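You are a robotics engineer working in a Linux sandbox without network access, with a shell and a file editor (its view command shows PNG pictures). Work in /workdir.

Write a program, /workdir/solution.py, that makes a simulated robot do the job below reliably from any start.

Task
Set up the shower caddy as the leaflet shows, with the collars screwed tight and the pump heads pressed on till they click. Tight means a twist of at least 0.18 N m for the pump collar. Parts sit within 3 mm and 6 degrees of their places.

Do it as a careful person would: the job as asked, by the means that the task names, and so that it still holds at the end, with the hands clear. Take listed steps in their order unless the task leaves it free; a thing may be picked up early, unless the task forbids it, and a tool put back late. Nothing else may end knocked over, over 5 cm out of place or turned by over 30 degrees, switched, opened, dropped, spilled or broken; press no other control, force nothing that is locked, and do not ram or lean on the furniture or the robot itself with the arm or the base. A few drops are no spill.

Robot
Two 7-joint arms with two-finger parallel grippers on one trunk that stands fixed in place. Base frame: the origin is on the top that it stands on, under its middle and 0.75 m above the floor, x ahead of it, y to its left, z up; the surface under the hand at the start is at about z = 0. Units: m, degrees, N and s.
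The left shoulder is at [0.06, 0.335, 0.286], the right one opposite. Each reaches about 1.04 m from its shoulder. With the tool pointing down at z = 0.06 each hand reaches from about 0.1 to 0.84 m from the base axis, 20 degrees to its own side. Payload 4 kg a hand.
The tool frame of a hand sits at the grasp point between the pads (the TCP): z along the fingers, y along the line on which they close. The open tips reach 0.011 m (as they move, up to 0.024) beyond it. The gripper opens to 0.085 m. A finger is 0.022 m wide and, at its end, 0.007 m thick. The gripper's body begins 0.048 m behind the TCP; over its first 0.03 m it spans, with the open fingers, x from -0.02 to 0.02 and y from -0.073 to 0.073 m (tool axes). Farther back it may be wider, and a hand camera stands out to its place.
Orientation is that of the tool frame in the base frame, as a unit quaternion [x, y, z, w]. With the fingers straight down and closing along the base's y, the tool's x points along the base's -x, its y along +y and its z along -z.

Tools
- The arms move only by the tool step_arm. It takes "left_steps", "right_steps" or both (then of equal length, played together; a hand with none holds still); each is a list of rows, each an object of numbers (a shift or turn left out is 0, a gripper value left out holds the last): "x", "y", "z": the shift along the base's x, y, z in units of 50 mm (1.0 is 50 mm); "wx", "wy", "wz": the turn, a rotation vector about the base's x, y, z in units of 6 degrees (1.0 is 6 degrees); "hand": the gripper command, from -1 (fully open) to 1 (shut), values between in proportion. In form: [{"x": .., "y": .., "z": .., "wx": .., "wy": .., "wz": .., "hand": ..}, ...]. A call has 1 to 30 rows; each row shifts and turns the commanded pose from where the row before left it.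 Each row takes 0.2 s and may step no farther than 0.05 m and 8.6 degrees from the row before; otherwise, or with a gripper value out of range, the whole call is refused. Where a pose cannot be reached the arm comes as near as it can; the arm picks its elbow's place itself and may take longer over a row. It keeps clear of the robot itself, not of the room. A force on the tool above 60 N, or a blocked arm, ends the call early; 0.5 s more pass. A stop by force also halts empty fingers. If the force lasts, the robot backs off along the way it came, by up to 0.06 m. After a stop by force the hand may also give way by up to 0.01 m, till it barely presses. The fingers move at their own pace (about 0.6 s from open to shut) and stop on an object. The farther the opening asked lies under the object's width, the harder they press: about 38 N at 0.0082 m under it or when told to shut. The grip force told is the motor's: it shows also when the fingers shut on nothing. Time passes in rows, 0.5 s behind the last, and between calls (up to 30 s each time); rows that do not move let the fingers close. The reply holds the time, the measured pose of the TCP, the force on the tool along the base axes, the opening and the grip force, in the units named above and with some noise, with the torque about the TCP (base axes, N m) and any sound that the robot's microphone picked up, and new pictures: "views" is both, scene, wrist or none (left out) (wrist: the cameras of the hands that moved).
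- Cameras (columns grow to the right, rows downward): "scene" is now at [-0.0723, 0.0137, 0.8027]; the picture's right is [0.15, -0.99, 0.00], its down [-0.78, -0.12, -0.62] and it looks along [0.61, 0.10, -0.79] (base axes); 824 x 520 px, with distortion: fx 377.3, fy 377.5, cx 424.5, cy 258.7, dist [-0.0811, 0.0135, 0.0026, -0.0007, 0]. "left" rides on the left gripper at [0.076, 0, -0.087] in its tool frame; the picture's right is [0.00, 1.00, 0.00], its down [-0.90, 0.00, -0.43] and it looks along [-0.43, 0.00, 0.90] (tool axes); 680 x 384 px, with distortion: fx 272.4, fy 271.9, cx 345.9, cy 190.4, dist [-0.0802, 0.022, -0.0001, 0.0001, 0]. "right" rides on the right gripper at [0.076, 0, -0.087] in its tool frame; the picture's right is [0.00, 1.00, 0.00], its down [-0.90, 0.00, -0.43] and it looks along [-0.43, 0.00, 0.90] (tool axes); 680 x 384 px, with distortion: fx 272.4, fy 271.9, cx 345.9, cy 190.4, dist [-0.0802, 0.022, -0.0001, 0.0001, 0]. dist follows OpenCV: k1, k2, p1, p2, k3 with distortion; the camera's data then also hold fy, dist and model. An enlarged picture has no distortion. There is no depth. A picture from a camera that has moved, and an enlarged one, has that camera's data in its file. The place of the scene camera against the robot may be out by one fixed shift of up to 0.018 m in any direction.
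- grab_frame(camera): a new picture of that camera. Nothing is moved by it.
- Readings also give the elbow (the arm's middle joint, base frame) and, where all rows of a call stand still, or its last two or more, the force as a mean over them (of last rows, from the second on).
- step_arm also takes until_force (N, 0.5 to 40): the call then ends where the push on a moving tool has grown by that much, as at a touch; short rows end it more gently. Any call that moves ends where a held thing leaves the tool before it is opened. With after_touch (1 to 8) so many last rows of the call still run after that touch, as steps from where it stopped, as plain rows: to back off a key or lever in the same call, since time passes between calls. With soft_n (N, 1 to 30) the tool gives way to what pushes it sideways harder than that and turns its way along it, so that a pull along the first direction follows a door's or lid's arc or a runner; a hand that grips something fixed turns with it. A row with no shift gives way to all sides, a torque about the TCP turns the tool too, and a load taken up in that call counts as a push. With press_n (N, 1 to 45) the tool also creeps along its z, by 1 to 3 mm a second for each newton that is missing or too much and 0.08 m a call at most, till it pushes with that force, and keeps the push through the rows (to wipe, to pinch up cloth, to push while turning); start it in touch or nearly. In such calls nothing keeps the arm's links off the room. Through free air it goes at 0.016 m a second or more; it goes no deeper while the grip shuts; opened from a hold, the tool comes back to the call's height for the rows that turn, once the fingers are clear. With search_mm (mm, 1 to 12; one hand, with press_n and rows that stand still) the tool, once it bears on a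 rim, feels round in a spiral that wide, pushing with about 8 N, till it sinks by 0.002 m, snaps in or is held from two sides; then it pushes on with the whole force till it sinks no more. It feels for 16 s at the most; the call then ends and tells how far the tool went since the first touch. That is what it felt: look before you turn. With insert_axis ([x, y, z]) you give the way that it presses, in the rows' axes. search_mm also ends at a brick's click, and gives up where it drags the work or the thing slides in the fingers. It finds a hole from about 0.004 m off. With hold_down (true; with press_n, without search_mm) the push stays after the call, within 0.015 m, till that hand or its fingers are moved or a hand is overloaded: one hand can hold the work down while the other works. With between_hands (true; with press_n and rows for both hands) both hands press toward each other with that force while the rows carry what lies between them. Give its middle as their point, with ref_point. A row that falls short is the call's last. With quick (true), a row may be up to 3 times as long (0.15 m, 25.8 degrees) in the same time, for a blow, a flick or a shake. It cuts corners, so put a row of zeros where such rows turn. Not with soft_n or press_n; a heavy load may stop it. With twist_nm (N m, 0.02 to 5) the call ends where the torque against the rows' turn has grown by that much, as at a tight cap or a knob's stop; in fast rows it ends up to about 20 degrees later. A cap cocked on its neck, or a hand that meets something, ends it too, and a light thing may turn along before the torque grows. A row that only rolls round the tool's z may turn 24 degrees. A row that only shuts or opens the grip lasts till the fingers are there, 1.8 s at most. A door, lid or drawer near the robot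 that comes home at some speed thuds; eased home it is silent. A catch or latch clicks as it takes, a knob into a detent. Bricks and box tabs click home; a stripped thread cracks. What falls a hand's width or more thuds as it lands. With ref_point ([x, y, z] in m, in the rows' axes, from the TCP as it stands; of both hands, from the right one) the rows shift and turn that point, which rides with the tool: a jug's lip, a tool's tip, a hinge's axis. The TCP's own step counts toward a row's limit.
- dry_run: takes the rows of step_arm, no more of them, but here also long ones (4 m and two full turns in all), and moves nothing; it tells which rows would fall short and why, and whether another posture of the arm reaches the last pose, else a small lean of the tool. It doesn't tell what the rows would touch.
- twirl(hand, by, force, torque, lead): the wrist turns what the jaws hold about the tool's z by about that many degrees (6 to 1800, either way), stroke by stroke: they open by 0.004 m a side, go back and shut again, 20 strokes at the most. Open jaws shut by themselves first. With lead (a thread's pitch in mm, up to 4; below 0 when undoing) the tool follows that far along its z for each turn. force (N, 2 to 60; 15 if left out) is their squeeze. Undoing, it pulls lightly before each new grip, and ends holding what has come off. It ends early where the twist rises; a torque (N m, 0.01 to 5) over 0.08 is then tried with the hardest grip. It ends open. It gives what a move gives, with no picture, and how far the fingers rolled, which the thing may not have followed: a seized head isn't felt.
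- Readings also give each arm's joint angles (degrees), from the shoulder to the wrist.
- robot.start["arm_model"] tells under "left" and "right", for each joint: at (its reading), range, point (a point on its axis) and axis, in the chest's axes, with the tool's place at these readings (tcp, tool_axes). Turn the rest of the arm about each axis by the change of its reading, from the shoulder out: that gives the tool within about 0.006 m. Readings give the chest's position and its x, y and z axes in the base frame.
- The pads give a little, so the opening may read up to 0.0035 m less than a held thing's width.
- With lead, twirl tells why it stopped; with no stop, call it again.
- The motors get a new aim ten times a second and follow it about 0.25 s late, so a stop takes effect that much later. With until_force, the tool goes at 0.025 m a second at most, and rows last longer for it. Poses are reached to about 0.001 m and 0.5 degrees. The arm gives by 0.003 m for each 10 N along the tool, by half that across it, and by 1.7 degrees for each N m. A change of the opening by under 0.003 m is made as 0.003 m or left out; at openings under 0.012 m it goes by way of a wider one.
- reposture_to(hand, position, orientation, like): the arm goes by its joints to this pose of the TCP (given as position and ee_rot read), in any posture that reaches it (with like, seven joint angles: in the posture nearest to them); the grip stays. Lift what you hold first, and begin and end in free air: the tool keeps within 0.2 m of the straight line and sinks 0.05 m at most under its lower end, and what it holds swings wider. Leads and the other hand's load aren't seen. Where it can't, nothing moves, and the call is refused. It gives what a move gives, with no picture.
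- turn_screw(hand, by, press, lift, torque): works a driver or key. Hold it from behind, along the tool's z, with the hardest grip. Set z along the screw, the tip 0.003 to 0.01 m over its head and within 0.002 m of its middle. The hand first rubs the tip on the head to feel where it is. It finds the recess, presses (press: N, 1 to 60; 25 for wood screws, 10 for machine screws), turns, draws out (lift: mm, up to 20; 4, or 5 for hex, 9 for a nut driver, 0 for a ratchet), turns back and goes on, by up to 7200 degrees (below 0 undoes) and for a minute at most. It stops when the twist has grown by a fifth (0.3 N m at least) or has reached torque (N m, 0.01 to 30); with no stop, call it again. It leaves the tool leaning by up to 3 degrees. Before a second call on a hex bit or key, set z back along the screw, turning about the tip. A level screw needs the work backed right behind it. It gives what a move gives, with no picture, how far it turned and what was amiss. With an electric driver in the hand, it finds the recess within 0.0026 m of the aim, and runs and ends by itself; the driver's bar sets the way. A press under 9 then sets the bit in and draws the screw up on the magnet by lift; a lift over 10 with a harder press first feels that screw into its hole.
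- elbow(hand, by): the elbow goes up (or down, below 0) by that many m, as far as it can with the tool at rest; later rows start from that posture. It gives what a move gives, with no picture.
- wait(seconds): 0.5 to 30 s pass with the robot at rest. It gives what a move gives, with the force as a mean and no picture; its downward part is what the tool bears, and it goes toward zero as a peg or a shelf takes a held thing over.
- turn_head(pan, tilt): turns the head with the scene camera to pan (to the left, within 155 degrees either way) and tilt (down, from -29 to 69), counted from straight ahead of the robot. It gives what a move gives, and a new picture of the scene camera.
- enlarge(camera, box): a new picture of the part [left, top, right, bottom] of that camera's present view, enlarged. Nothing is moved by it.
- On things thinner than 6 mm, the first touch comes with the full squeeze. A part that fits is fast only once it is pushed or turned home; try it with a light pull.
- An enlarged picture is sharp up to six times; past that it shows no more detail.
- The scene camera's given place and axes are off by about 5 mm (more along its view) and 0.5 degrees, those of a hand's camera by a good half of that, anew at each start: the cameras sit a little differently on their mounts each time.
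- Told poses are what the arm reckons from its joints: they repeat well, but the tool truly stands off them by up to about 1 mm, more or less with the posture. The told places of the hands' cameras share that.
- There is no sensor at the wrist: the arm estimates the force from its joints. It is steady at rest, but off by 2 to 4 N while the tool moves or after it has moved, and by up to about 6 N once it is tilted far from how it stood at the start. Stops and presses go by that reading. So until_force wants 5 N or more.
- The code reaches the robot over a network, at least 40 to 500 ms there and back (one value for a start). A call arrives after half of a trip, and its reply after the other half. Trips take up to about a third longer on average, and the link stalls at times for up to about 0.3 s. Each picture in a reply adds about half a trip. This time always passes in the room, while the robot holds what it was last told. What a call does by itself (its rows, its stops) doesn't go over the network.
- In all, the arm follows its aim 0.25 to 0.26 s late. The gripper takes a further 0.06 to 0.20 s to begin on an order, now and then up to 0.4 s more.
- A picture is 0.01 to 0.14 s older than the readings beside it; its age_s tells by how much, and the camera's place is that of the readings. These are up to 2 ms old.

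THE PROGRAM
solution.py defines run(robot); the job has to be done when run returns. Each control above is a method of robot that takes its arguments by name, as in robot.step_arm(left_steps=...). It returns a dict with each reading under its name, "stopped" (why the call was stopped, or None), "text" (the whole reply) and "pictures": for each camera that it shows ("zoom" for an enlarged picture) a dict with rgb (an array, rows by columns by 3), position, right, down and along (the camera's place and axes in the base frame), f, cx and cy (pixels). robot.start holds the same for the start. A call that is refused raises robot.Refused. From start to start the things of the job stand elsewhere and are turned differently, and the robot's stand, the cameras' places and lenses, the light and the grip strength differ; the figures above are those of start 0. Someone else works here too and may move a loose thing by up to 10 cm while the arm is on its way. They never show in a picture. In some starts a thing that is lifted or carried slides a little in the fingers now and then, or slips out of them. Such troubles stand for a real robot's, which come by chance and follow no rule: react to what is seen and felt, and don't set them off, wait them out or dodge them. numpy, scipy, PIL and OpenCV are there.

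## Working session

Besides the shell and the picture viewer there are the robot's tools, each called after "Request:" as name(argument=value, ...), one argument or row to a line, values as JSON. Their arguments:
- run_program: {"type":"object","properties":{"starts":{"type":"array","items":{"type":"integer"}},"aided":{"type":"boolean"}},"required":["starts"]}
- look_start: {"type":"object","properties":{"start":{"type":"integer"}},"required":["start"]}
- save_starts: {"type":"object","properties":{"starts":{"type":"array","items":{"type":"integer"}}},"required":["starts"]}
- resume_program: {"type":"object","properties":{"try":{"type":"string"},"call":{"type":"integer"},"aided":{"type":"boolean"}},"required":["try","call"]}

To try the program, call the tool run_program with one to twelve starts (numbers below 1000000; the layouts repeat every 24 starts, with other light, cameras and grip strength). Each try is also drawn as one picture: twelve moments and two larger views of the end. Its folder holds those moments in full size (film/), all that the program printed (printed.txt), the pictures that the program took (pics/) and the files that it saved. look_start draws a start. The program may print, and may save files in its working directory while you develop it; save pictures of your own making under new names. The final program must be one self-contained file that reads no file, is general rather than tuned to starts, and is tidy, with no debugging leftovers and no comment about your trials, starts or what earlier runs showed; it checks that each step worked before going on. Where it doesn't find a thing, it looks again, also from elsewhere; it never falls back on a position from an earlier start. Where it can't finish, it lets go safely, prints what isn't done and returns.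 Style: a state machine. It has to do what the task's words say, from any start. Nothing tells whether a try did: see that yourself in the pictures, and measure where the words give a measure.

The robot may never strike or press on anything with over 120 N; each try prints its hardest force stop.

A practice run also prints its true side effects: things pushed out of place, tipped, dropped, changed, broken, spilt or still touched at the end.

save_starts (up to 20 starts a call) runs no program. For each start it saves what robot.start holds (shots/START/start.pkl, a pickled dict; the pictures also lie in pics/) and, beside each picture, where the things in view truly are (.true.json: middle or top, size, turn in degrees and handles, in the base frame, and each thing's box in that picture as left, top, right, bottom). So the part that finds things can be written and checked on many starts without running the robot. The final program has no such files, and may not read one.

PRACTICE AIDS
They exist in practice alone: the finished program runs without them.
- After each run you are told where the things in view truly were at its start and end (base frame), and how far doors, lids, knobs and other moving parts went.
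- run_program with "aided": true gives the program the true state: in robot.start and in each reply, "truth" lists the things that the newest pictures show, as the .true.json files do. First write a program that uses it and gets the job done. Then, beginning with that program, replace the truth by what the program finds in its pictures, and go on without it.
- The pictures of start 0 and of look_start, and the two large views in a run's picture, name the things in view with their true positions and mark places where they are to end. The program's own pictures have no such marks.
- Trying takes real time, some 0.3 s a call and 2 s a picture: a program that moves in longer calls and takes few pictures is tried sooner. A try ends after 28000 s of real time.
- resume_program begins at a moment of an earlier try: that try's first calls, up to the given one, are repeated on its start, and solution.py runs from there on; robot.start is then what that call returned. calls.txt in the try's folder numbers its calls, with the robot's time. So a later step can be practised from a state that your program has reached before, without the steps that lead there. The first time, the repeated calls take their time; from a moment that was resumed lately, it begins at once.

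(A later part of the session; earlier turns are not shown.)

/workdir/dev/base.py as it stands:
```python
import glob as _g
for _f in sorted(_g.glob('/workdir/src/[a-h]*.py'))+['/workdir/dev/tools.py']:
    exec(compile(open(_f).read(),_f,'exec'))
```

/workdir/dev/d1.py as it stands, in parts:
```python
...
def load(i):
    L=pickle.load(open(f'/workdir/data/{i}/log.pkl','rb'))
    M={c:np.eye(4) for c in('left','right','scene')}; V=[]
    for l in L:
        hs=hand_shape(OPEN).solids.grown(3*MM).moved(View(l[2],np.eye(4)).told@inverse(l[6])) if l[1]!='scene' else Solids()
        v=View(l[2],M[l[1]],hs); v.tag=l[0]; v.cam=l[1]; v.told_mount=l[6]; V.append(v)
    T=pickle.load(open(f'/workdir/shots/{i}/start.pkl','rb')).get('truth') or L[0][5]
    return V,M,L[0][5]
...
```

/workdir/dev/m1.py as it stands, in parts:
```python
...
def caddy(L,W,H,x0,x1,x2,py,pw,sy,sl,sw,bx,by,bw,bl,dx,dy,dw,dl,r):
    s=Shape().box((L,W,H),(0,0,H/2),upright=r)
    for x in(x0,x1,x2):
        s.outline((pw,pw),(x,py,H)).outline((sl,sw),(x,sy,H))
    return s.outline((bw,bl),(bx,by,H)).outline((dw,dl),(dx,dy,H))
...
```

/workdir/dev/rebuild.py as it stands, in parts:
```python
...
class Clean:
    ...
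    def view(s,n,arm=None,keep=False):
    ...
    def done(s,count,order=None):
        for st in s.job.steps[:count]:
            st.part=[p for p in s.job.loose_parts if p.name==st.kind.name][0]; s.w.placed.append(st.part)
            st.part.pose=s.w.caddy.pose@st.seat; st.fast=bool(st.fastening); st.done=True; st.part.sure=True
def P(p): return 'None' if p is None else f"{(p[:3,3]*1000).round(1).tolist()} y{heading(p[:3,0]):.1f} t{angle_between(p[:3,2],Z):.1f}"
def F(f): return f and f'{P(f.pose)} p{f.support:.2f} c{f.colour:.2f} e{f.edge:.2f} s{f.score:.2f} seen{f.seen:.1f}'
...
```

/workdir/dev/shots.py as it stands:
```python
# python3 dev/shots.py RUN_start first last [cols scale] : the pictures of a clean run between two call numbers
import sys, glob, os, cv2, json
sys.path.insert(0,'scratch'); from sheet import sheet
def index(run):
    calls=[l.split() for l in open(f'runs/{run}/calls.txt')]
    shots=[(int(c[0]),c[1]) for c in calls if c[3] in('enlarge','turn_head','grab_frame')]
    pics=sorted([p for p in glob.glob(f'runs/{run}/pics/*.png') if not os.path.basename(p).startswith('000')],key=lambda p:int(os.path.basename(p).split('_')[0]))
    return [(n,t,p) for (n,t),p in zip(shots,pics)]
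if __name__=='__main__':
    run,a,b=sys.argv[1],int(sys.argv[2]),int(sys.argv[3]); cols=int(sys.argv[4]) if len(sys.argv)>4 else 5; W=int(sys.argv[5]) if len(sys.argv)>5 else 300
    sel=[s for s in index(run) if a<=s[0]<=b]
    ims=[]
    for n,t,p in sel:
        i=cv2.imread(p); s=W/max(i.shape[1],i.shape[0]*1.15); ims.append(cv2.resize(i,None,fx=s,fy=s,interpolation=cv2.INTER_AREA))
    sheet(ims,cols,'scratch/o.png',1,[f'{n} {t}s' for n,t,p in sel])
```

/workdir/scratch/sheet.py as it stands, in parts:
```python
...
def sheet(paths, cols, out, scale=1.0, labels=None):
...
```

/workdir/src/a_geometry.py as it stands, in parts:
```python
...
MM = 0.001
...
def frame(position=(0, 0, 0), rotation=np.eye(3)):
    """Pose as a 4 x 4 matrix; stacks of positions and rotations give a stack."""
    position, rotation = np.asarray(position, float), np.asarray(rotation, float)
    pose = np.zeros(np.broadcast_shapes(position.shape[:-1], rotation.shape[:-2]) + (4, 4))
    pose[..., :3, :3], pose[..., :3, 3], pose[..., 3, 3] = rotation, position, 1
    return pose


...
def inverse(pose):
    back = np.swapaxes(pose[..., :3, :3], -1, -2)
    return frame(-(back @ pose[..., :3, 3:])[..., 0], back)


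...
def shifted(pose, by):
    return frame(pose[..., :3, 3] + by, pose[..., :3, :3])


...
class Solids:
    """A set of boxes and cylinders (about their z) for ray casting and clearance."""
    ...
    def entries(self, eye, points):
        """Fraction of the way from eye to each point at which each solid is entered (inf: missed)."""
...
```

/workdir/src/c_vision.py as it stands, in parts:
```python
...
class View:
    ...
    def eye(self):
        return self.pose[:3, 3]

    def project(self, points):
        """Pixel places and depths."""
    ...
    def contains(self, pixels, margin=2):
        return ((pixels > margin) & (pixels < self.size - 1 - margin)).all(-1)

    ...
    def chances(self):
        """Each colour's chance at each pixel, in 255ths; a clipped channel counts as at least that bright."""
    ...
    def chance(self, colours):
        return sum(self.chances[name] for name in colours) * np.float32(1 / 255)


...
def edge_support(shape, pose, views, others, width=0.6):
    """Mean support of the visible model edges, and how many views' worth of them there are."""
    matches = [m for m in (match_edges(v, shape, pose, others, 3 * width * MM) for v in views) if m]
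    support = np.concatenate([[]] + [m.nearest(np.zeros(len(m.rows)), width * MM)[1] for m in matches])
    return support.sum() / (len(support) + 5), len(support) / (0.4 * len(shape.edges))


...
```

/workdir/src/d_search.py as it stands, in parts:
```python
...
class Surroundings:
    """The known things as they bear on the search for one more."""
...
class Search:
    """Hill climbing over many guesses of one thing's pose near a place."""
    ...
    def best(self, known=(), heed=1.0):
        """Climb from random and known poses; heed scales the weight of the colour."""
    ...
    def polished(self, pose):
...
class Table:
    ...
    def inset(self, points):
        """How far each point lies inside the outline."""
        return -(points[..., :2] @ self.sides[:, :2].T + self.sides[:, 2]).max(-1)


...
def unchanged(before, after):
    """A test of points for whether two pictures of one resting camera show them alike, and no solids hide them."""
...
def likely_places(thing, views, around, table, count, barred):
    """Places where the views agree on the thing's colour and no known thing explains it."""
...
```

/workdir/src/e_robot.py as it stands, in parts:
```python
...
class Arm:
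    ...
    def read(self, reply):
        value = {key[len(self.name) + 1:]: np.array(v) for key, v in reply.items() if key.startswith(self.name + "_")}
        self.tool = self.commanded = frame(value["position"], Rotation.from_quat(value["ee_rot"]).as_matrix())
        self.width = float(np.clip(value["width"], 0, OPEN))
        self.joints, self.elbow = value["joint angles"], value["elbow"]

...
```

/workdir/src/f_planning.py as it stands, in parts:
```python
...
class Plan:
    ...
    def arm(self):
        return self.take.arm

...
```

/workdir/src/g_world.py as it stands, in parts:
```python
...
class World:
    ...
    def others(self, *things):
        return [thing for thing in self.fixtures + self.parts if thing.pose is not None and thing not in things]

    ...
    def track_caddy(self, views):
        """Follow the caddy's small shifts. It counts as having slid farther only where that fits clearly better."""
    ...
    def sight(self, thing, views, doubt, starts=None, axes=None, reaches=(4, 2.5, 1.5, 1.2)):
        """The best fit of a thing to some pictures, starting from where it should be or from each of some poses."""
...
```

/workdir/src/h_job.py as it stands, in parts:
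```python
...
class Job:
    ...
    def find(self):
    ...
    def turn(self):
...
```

View /workdir/scratch/o.png

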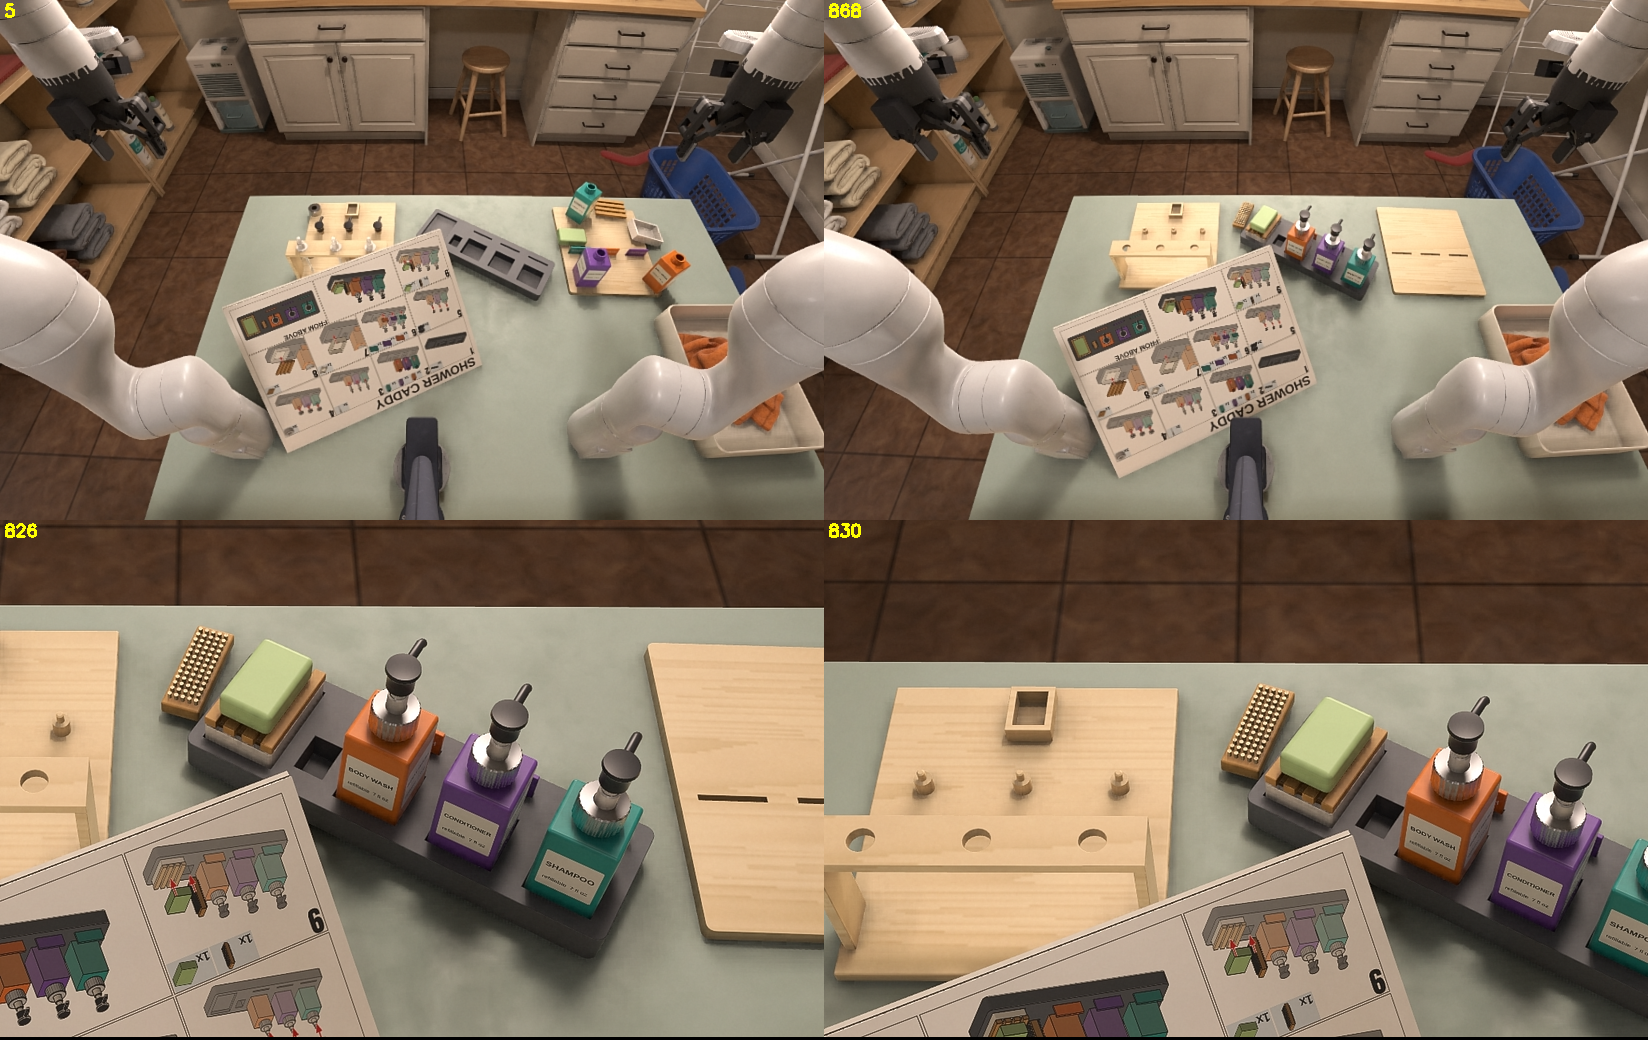

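```bash
cd /workdir; cat > dev/t20.py <<'E'
exec(open('/workdir/dev/rebuild.py').read().split("if __name__")[0])
c=Clean('059_start177'); job,w=c.job,c.w
print([s.kind.name for s in job.steps])
c.done(len(job.steps)-1)
part=[p for p in w.parts if p.name=='brush'][0]; part.pose=None
vs=[c.view(n) for n in (826,827,828)]; w.track_caddy(vs); print(P(w.caddy.pose))
now=c.view(829); vs+=[c.view(830)]
still=unchanged(w.first_view,now)
true=np.array([0.605,0.008,0.012])
print('inset',w.table.inset(true[None]),'still',still(true[None],Solids()))
around=Surroundings(part.shape,w.others())
for views in (vs, vs+[c.view(832),c.view(833,keep=True),c.view(835),c.view(836,keep=True)]):
    print('places',np.round(likely_places(part,views,around,w.table,6,lambda p:still(p,Solids())),3).tolist())
    shape=part.shape; size=np.sqrt(shape.skin[:,6].sum()/4)*MM
    for v in views:
        px,d=v.project(true[None])
        if v.contains(px)[0]:
            x,y=px[0].astype(int); width=int(np.clip(0.6*size*v.focal[0]/d[0],2,150))
            print(v.n,width,{k:round(float(cv2.blur(v.chance([k]),(width,width))[y,x]),2) for k in ('timber','bristle','wood','other','floor','orange')},'alike',np.isfinite(around.alike.entries(v.eye,true[None]).min()))
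    s=Search(part,views,around,true,0.012)
    for _ in range(3): print(F(s.polished(s.best().pose)))
v=vs[0]; cv2.imwrite('scratch/o.png',np.hstack([np.dstack([v.chances['wood'],v.chances['bristle'],v.chances['timber']]),v.rgb[...,::-1]]))
E
python3 dev/t20.py; grep -n "shady\|trust\|colours" src/a_geometry.py src/b_models.py; grep -n '"bristle"' src/*.py
```

```text
['teal bottle', 'purple bottle', 'orange bottle', 'tube', 'tube', 'tube', 'collar', 'collar', 'collar', 'head', 'head', 'head', 'teal plate', 'purple plate', 'orange plate', 'dish', 'grid', 'soap', 'brush']
[480.6, -153.4, 0.0] y58.9 t0.0
inset [0.085] still [False]
places [[0.529, 0.021, 0.066], [0.557, 0.021, 0.03]]
826 21 {'timber': 0.0, 'bristle': 0.39, 'wood': 0.37, 'other': 0.03, 'floor': 0.01, 'orange': 0.0} alike False
827 20 {'timber': 0.0, 'bristle': 0.39, 'wood': 0.36, 'other': 0.03, 'floor': 0.01, 'orange': 0.0} alike False
830 21 {'timber': 0.0, 'bristle': 0.39, 'wood': 0.35, 'other': 0.03, 'floor': 0.01, 'orange': 0.0} alike False
[643.4, -5.2, 10.8] y13.5 t90.0 p0.51 c-0.48 e0.47 s0.68 seen2.4
[563.7, 22.6, 10.8] y-167.4 t90.0 p0.62 c-0.38 e0.49 s0.91 seen2.3
[646.8, -6.3, 10.8] y11.9 t90.0 p0.62 c-0.37 e0.51 s0.97 seen2.4
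places [[0.564, 0.021, 0.012]]
826 21 {'timber': 0.0, 'bristle': 0.39, 'wood': 0.37, 'other': 0.03, 'floor': 0.01, 'orange': 0.0} alike False
827 20 {'timber': 0.0, 'bristle': 0.39, 'wood': 0.36, 'other': 0.03, 'floor': 0.01, 'orange': 0.0} alike False
830 21 {'timber': 0.0, 'bristle': 0.39, 'wood': 0.35, 'other': 0.03, 'floor': 0.01, 'orange': 0.0} alike False
832 15 {'timber': 0.03, 'bristle': 0.3, 'wood': 0.55, 'other': 0.01, 'floor': 0.0, 'orange': 0.0} alike False
833 18 {'timber': 0.0, 'bristle': 0.4, 'wood': 0.35, 'other': 0.03, 'floor': 0.01, 'orange': 0.0} alike False
835 13 {'timber': 0.03, 'bristle': 0.26, 'wood': 0.67, 'other': 0.0, 'floor': 0.0, 'orange': 0.0} alike False
836 20 {'timber': 0.0, 'bristle': 0.39, 'wood': 0.36, 'other': 0.03, 'floor': 0.01, 'orange': 0.0} alike False
[647.1, -3.2, 8.9] y97.9 t81.6 p0.42 c-0.16 e0.41 s0.81 seen2.3
[647.0, -3.5, 9.3] y97.1 t82.0 p0.42 c-0.16 e0.42 s0.86 seen2.3
[646.6, -6.2, 10.8] y23.6 t90.0 p0.57 c-0.20 e0.47 s1.08 seen3.1
src/a_geometry.py:170:    def __init__(self, colours="", step=3.0, trust=1.0):
src/a_geometry.py:171:        self.colours, self.step = frozenset(colours.split()), step
src/a_geometry.py:172:        self.trust = trust  # weight of the colour against the edges
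src/a_geometry.py:174:        self.shady = "jet" in self.colours  # any shade has its colour, so it has to stand out from what is round it
src/b_models.py:107:    shape = Shape("white chrome grey", 10, trust=0.3).box((2, 420, 296), slope @ (-1, 0, 148) + 4 * Z, axes=slope)
src/b_models.py:113:    shape = Shape("white chrome orange", 8, trust=0.6).box((312, 222, 75), (0, 0, 37.5), upright=22)
src/c_vision.py:17:    "bristle": (0.5, -0.46, 0.24, -0.28, 0.299, -0.013, 0.070, 0.021, -0.101, 0.036),
```

```bash
cd /workdir; python3 - <<'E'
import sys,json; sys.path.insert(0,'dev'); sys.path.insert(0,'scratch')
from shots import index; import cv2, numpy as np
ix=index('059_start177'); ref=[x for x in ix if x[0]==5][0]; r=cv2.imread(ref[2],0); rj=json.load(open(ref[2][:-4]+'.json'))
t=r[350:410,380:470]
for n,tt,p in ix:
    j=json.load(open(p[:-4]+'.json'))
    if abs(j['f']-rj['f'])<1 and np.allclose(j['along'],rj['along'],atol=0.01) and n<910:
        m=cv2.matchTemplate(cv2.imread(p,0),t,cv2.TM_CCOEFF_NORMED); _,s,_,l=cv2.minMaxLoc(m); print(n,tt,round(s,2),l[0]-380,l[1]-350)
E
```

```text
5 21.8 1.0 0 0
256 543.3 0.69 10 20
279 579.4 0.69 10 20
299 608.4 0.69 10 20
319 641.2 0.69 10 20
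338 671.9 0.69 10 20
358 706.0 0.67 10 20
378 739.5 0.67 10 20
397 778.7 0.69 10 20
429 947.0 0.69 10 20
459 1144.7 0.69 10 20
480 1186.0 0.65 10 20
508 1316.1 0.64 10 20
535 1359.1 0.69 10 20
563 1405.6 0.69 10 20
611 1494.0 0.69 10 20
631 1526.0 0.69 10 20
651 1556.9 0.69 10 20
673 1591.8 0.69 10 20
693 1624.5 0.69 10 20
700 1632.0 0.69 10 20
708 1645.0 0.69 10 20
721 1662.2 0.69 10 20
729 1675.3 0.69 10 20
742 1693.2 0.69 10 20
750 1706.6 0.69 10 20
770 1736.9 0.69 10 20
791 1771.6 0.67 10 20
815 1808.2 0.69 10 20
829 1833.4 0.69 10 20
868 1909.8 0.69 10 20
903 1966.9 0.69 10 20
```

View /workdir/scratch/o.png

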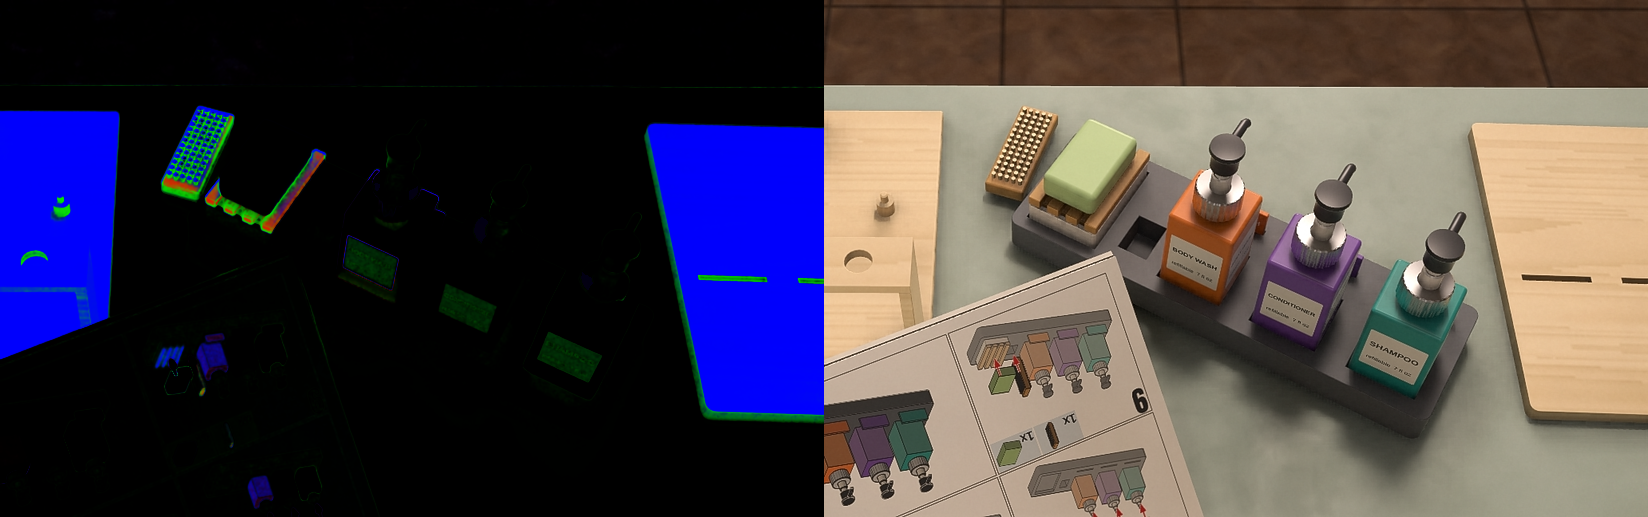

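```bash
cd /workdir; cat > dev/t21.py <<'E'
exec(open('/workdir/dev/rebuild.py').read().split("if __name__")[0])
c=Clean('059_start177'); job,w=c.job,c.w
c.done(len(job.steps)-1)
part=[p for p in w.parts if p.name=='brush'][0]; print('survey',P(part.pose),part.sure); part.pose=None
vs=[c.view(n) for n in (826,827,828)]; w.track_caddy(vs)
now=c.view(829); vs+=[c.view(830)]
still=unchanged(w.first_view,now)
true=np.array([0.605,0.008,0.011])
more=vs+[c.view(832),c.view(833,keep=True),c.view(835),c.view(836,keep=True)]
for col in ('timber','timber bristle'):
    part.shape.colours=frozenset(col.split()); around=Surroundings(part.shape,w.others())
    for views in (vs,more):
        s=Search(part,views,around,true,0.012)
        fs=[s.polished(frame(true,turn(Z,a)@turn(Y,90))@inverse(frame(part.shape.middle))) for a in range(-40,10,5)]
        print(col,len(views),'true',F(max(fs,key=lambda f:f.support)))
        for _ in range(2): print('   find',F(find(part,views,w.others(),w.table,6,lambda p:still(p,Solids()))))
E
python3 dev/t21.py
```

```text
survey [498.7, 202.4, 20.7] y-168.0 t90.0 True
timber 4 true [646.8, -6.4, 10.8] y-128.1 t90.0 p0.63 c-0.33 e0.52 s1.11 seen2.3
   find [557.8, 24.1, 4.0] y-18.9 t23.4 p0.50 c-0.69 e0.48 s0.77 seen1.8
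   find [547.7, 24.5, 16.5] y160.8 t23.5 p0.50 c-0.69 e0.46 s0.64 seen1.8
timber 8 true [646.6, -6.2, 10.8] y-141.2 t90.0 p0.57 c-0.23 e0.49 s1.13 seen2.8
   find [522.2, 31.4, 9.8] y27.1 t76.6 p0.28 c-0.70 e0.21 s0.02 seen1.3
   find [548.7, 27.7, 10.8] y-124.9 t90.0 p0.41 c-0.68 e0.35 s0.03 seen2.8
timber bristle 4 true [646.8, -6.4, 10.8] y-128.1 t90.0 p0.63 c0.22 e0.53 s1.81 seen2.3
   find [636.5, -4.1, 11.5] y-164.0 t82.2 p0.59 c0.24 e0.45 s1.57 seen2.5
   find [646.8, -6.3, 10.8] y11.8 t90.0 p0.62 c0.14 e0.50 s1.60 seen2.4
timber bristle 8 true [646.6, -6.2, 10.8] y-141.2 t90.0 p0.57 c0.27 e0.48 s1.77 seen2.5
   find [646.6, -6.2, 10.8] y38.5 t90.0 p0.57 c0.28 e0.47 s1.84 seen2.9
   find [646.6, -6.2, 10.7] y-13.5 t90.0 p0.57 c0.29 e0.48 s1.88 seen2.9
```

```bash
cd /workdir; cat > dev/leaflet_moves.py <<'E'
import sys,json,glob,os; sys.path.insert(0,'dev'); sys.path.insert(0,'scratch')
from shots import index; import cv2, numpy as np; from sheet import sheet
ims=[];lab=[]
for d in sorted(sum((glob.glob(f'runs/{r}_start*') for r in sys.argv[1:]),[])):
    run=os.path.basename(d); ix=index(run); ref=ix[0]; rj=json.load(open(ref[2][:-4]+'.json')); ov=[]
    for n,tt,p in ix:
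        j=json.load(open(p[:-4]+'.json'))
        if abs(j['f']-rj['f'])<1 and np.allclose(j['along'],rj['along'],atol=0.01): ov.append((n,p))
    a,b=cv2.imread(ov[0][1],0),cv2.imread(ov[-1][1],0); ims.append(cv2.resize(np.dstack([a,a,b])[140:,60:780],None,fx=0.55,fy=0.55,interpolation=cv2.INTER_AREA)); lab.append(f'{run} {ov[0][0]} {ov[-1][0]}')
sheet(ims,4,'scratch/o.png',1,lab)
E
python3 dev/leaflet_moves.py 058 059
```

```text
(no output)
```

View /workdir/scratch/o.png

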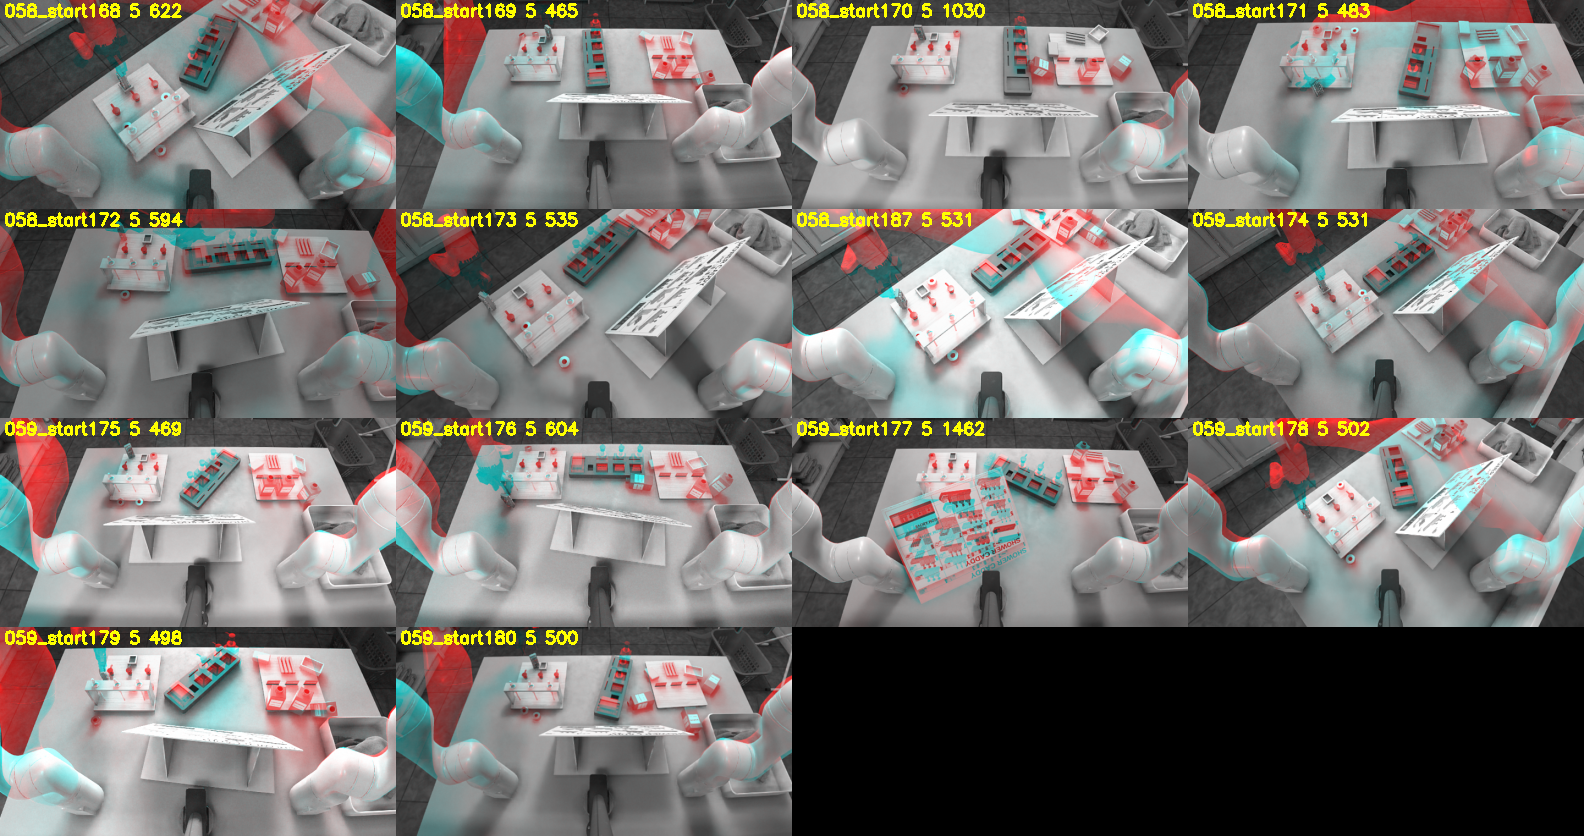

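```bash
cd /workdir; cat > dev/t22.py <<'E'
exec(open('/workdir/dev/rebuild.py').read().split("if __name__")[0])
c=Clean('059_start177'); job,w=c.job,c.w
L=w.leaflet
starts=[shifted(L.pose,np.array([x,y,0])*MM) for x in range(-42,43,7) for y in range(-21,22,7)]
A,B=(w.sight(L,[c.view(n)],(8,8,3,2,2,3),starts,np.eye(3),(8,5,3,2)) for n in (5,829))
print(F(A));print(F(B))
for n,t,p in c.idx:
    if n>256: break
    v=c.view(n); v.robot=Solids()
    a,b=(edge_support(L.shape,f.pose,[v],Solids(),2) for f in (A,B))
    if max(a[1],b[1])>0.05: print(n,t,v.arm.name if v.arm else 'scene','%.2f %.2f seen %.2f'%(a[0],b[0],a[1]))
E
python3 dev/t22.py | head -70; sed -n 165,182p src/a_geometry.py; cat dev/resume2.py dev/stop3.py; cat build.sh
```

```text
[310.8, 154.4, 205.8] y-155.0 t103.7 p0.58 c0.54 e0.36 s0.72 seen1.0
[288.0, 137.2, 201.1] y-130.5 t99.9 p0.59 c0.44 e0.51 s0.91 seen1.0
5 21.8 scene 0.65 0.18 seen 1.07
6 23.2 scene 0.52 0.26 seen 0.32
7 23.5 scene 0.49 0.29 seen 0.61
9 24.0 left 0.51 0.12 seen 0.89
10 24.2 right 0.64 0.24 seen 0.26
12 28.0 left 0.53 0.04 seen 0.21
14 30.6 left 0.37 0.15 seen 0.27
16 34.3 left 0.32 0.11 seen 0.23
18 40.4 left 0.59 0.14 seen 0.31
21 47.2 right 0.47 0.29 seen 0.44
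29 69.4 right 0.35 0.28 seen 0.71
31 74.5 right 0.49 0.25 seen 0.10
34 82.7 right 0.43 0.17 seen 0.33
37 89.7 left 0.46 0.28 seen 0.29
39 95.4 left 0.37 0.41 seen 0.32
41 100.1 left 0.54 0.10 seen 0.35
43 124.7 left 0.00 0.03 seen 0.00
45 127.0 left 0.39 0.05 seen 0.12
54 147.7 scene 0.52 0.25 seen 0.33
55 148.0 scene 0.50 0.29 seen 0.58
63 160.4 scene 0.51 0.29 seen 0.61
75 180.5 left 0.28 0.03 seen 0.67
76 180.8 scene 0.49 0.30 seen 0.74
98 223.2 left 0.18 0.07 seen 1.13
99 223.4 scene 0.53 0.32 seen 0.69
119 270.8 right 0.47 0.27 seen 1.84
120 271.0 scene 0.57 0.26 seen 0.64
126 281.4 scene 0.37 0.31 seen 0.31
135 300.6 scene 0.51 0.29 seen 0.61
164 356.1 right 0.71 0.25 seen 0.71
165 356.4 scene 0.48 0.29 seen 0.77
176 383.8 left 0.51 0.39 seen 0.92
177 384.0 scene 0.48 0.31 seen 0.61
189 412.6 left 0.41 0.09 seen 1.13
190 412.8 scene 0.59 0.31 seen 0.73
213 454.8 scene 0.37 0.04 seen 0.05
231 493.6 left 0.25 0.04 seen 0.18
232 493.8 scene 0.50 0.30 seen 0.49
234 499.4 left 0.30 0.08 seen 0.65
235 499.6 scene 0.49 0.30 seen 0.75
247 529.6 left 0.18 0.46 seen 1.19
249 533.7 left 0.14 0.36 seen 1.58
251 537.0 left 0.15 0.38 seen 1.43
253 540.4 scene 0.17 0.52 seen 0.33
254 540.6 scene 0.13 0.57 seen 0.58
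256 543.3 scene 0.17 0.68 seen 1.07


class Shape:
    """A rigid model built in millimetres: solids, edge samples and coloured surface samples."""

    def __init__(self, colours="", step=3.0, trust=1.0):
        self.colours, self.step = frozenset(colours.split()), step
        self.trust = trust  # weight of the colour against the edges
        self.chance_score = 0.0  # the score that a search may reach where the thing is not
        self.shady = "jet" in self.colours  # any shade has its colour, so it has to stand out from what is round it
        self.solids = Solids()
        self.edges = np.zeros((0, 14))  # core point, tangent, two face normals, radius, owner
        self.skin = np.zeros((0, 7))  # point, normal, area
        self.marks = np.zeros((0, 6))  # point and normal of print that tells which way is up
        self.hull = np.zeros((0, 3))
        self.hollow = None  # finer solids, where a finger may reach inside

    @property


import pickle as _pk, json as _js
def _pic(path):
    d = _js.load(open(path + '.json')); d['rgb'] = cv2.imread(path + '.png')[..., ::-1].copy(); return d
_CASE = {}
def _restore(s):
    name, w = _CASE['run'], s.world
    r = s.rig.robot.wait(seconds=0.5)
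    for a in s.rig.arms: a.read(r)
    things, cams, sides = _pk.load(open(f'/workdir/scratch/state_{name}.pkl', 'rb'))
    for t, (p, u) in zip(w.fixtures + w.parts, things): t.pose, t.sure = p, u
    for c, (m, t) in zip([s.rig.scene] + [a.camera for a in s.rig.arms], cams): c.mount[:] = m; c.table = t
    w.tray.shape = tray_shape(); w.unknown = Solids(); w.table = Table.__new__(Table); w.table.sides = sides; s.surveyed = True
    first = sorted(__import__('glob').glob(f'/workdir/runs/{name}/pics/0[01]?_scene.png'))[1]
    w.first_view = View(_pic(first[:-4]), s.rig.scene, sum((a.solids_at(a.home) for a in s.rig.arms), s.rig.feet) + solids_of(w.parts))
    s.rig.overview(); heads = [p for p in w.parts if p.name == 'head']; pegs = [p.pose for p in heads]
    for st in s.steps[:_CASE['done']]:
        st.part = [p for p in s.loose_parts if p.name == st.kind.name][0]; w.placed.append(st.part)
        st.part.pose = w.caddy.pose @ st.seat; st.fast = bool(st.fastening); st.done = st.part.sure = True
    s.step = s.steps[_CASE['done']]; s.part = part = [p for p in s.loose_parts if p.name == s.step.kind.name][0]
    if 'peg' in _CASE: heads[2].pose = pegs[_CASE['peg']]
    del s.steps[_CASE['until']:]; s.inspect = lambda: State.FINISH
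    arm = s.rig.arms[_CASE['arm']]
    if _CASE.get('free'):
        part.pose = part.last = w.rack.pose @ at(*_CASE['free']); part.sure = False
        return State.CHOOSE
    if _CASE.get('held'):
        arm.load, arm.hold, arm.held_width = part, inverse(s.step.kind.grips[_CASE['held']].tool), arm.width; part.pose = arm.tool @ arm.hold; part.sure = True
        print('joints', arm.joints, 'elbow', arm.elbow)
        if _CASE.get('noroute'):
            old = w.travel; n = [0]; w.travel = lambda *a, **k: old(*a, **k) if not n else n.pop(); w.park(arm); w.travel = old
            print('parked', arm.parked, arm.joints, arm.width); return State.DONE
        return State.RECOVER
    if _CASE.get('lost'):
        arm.load, arm.hold, arm.held_width = part, at(z=28) @ frame(rotation=DOWN), 0.0225; part.pose = arm.tool @ arm.hold
        return State.RECOVER
    goals = raised(s.seat, s.step.drop) @ s.step.kind.symmetries
    grip, goal = min(((g, goal) for g in s.step.kind.grips for goal in goals), key=lambda x: arm.error(raised(x[1] @ x[0].tool, s.step.entry)))
    arm.load, arm.hold, arm.held_width = part, inverse(grip.tool), arm.width; part.pose = arm.tool @ arm.hold
    leave = Station(0, arm, grip, goal @ grip.tool, round(grip.width + 0.016, 3), grip.depth + 0.008, s.step.entry)
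    s.move = Plan(0, part, grip.tool, leave, leave)
    return State.ALIGN
_init = Job.__init__
def _ji(s, robot):
    cases = eval(open('/workdir/scratch/cases.txt').read())
    _CASE.update(min(cases, key=lambda c: abs(c['t'] - robot.start['t']))); name = _CASE['run']
    robot.start = _pk.load(open(f'/workdir/shots/{int(name.split("start")[1]) % 24}/start.pkl', 'rb')); _init(s, robot)
    for a in s.rig.arms: a.lens = View(_pic(f'/workdir/runs/{name}/pics/000_{a.name}'), a.camera)
Job.__init__ = _ji
Job.survey = _restore


_after = Job.after
def _af(s, setback):
    s.n1 = getattr(s, 'n1', 0) + 1; r = _after(s, setback)
    return State.DONE if s.n1 > _CASE.get('setbacks', 0) else r
Job.after = _af
#!/bin/bash
# ./build.sh final | dev [extra.py]
cd /workdir
if [ "$1" = final ]; then cat src/*.py > solution.py; else cat src/*.py $2 dev/hook.py > solution.py; fi
python3 -m py_compile solution.py && wc -l solution.py
```

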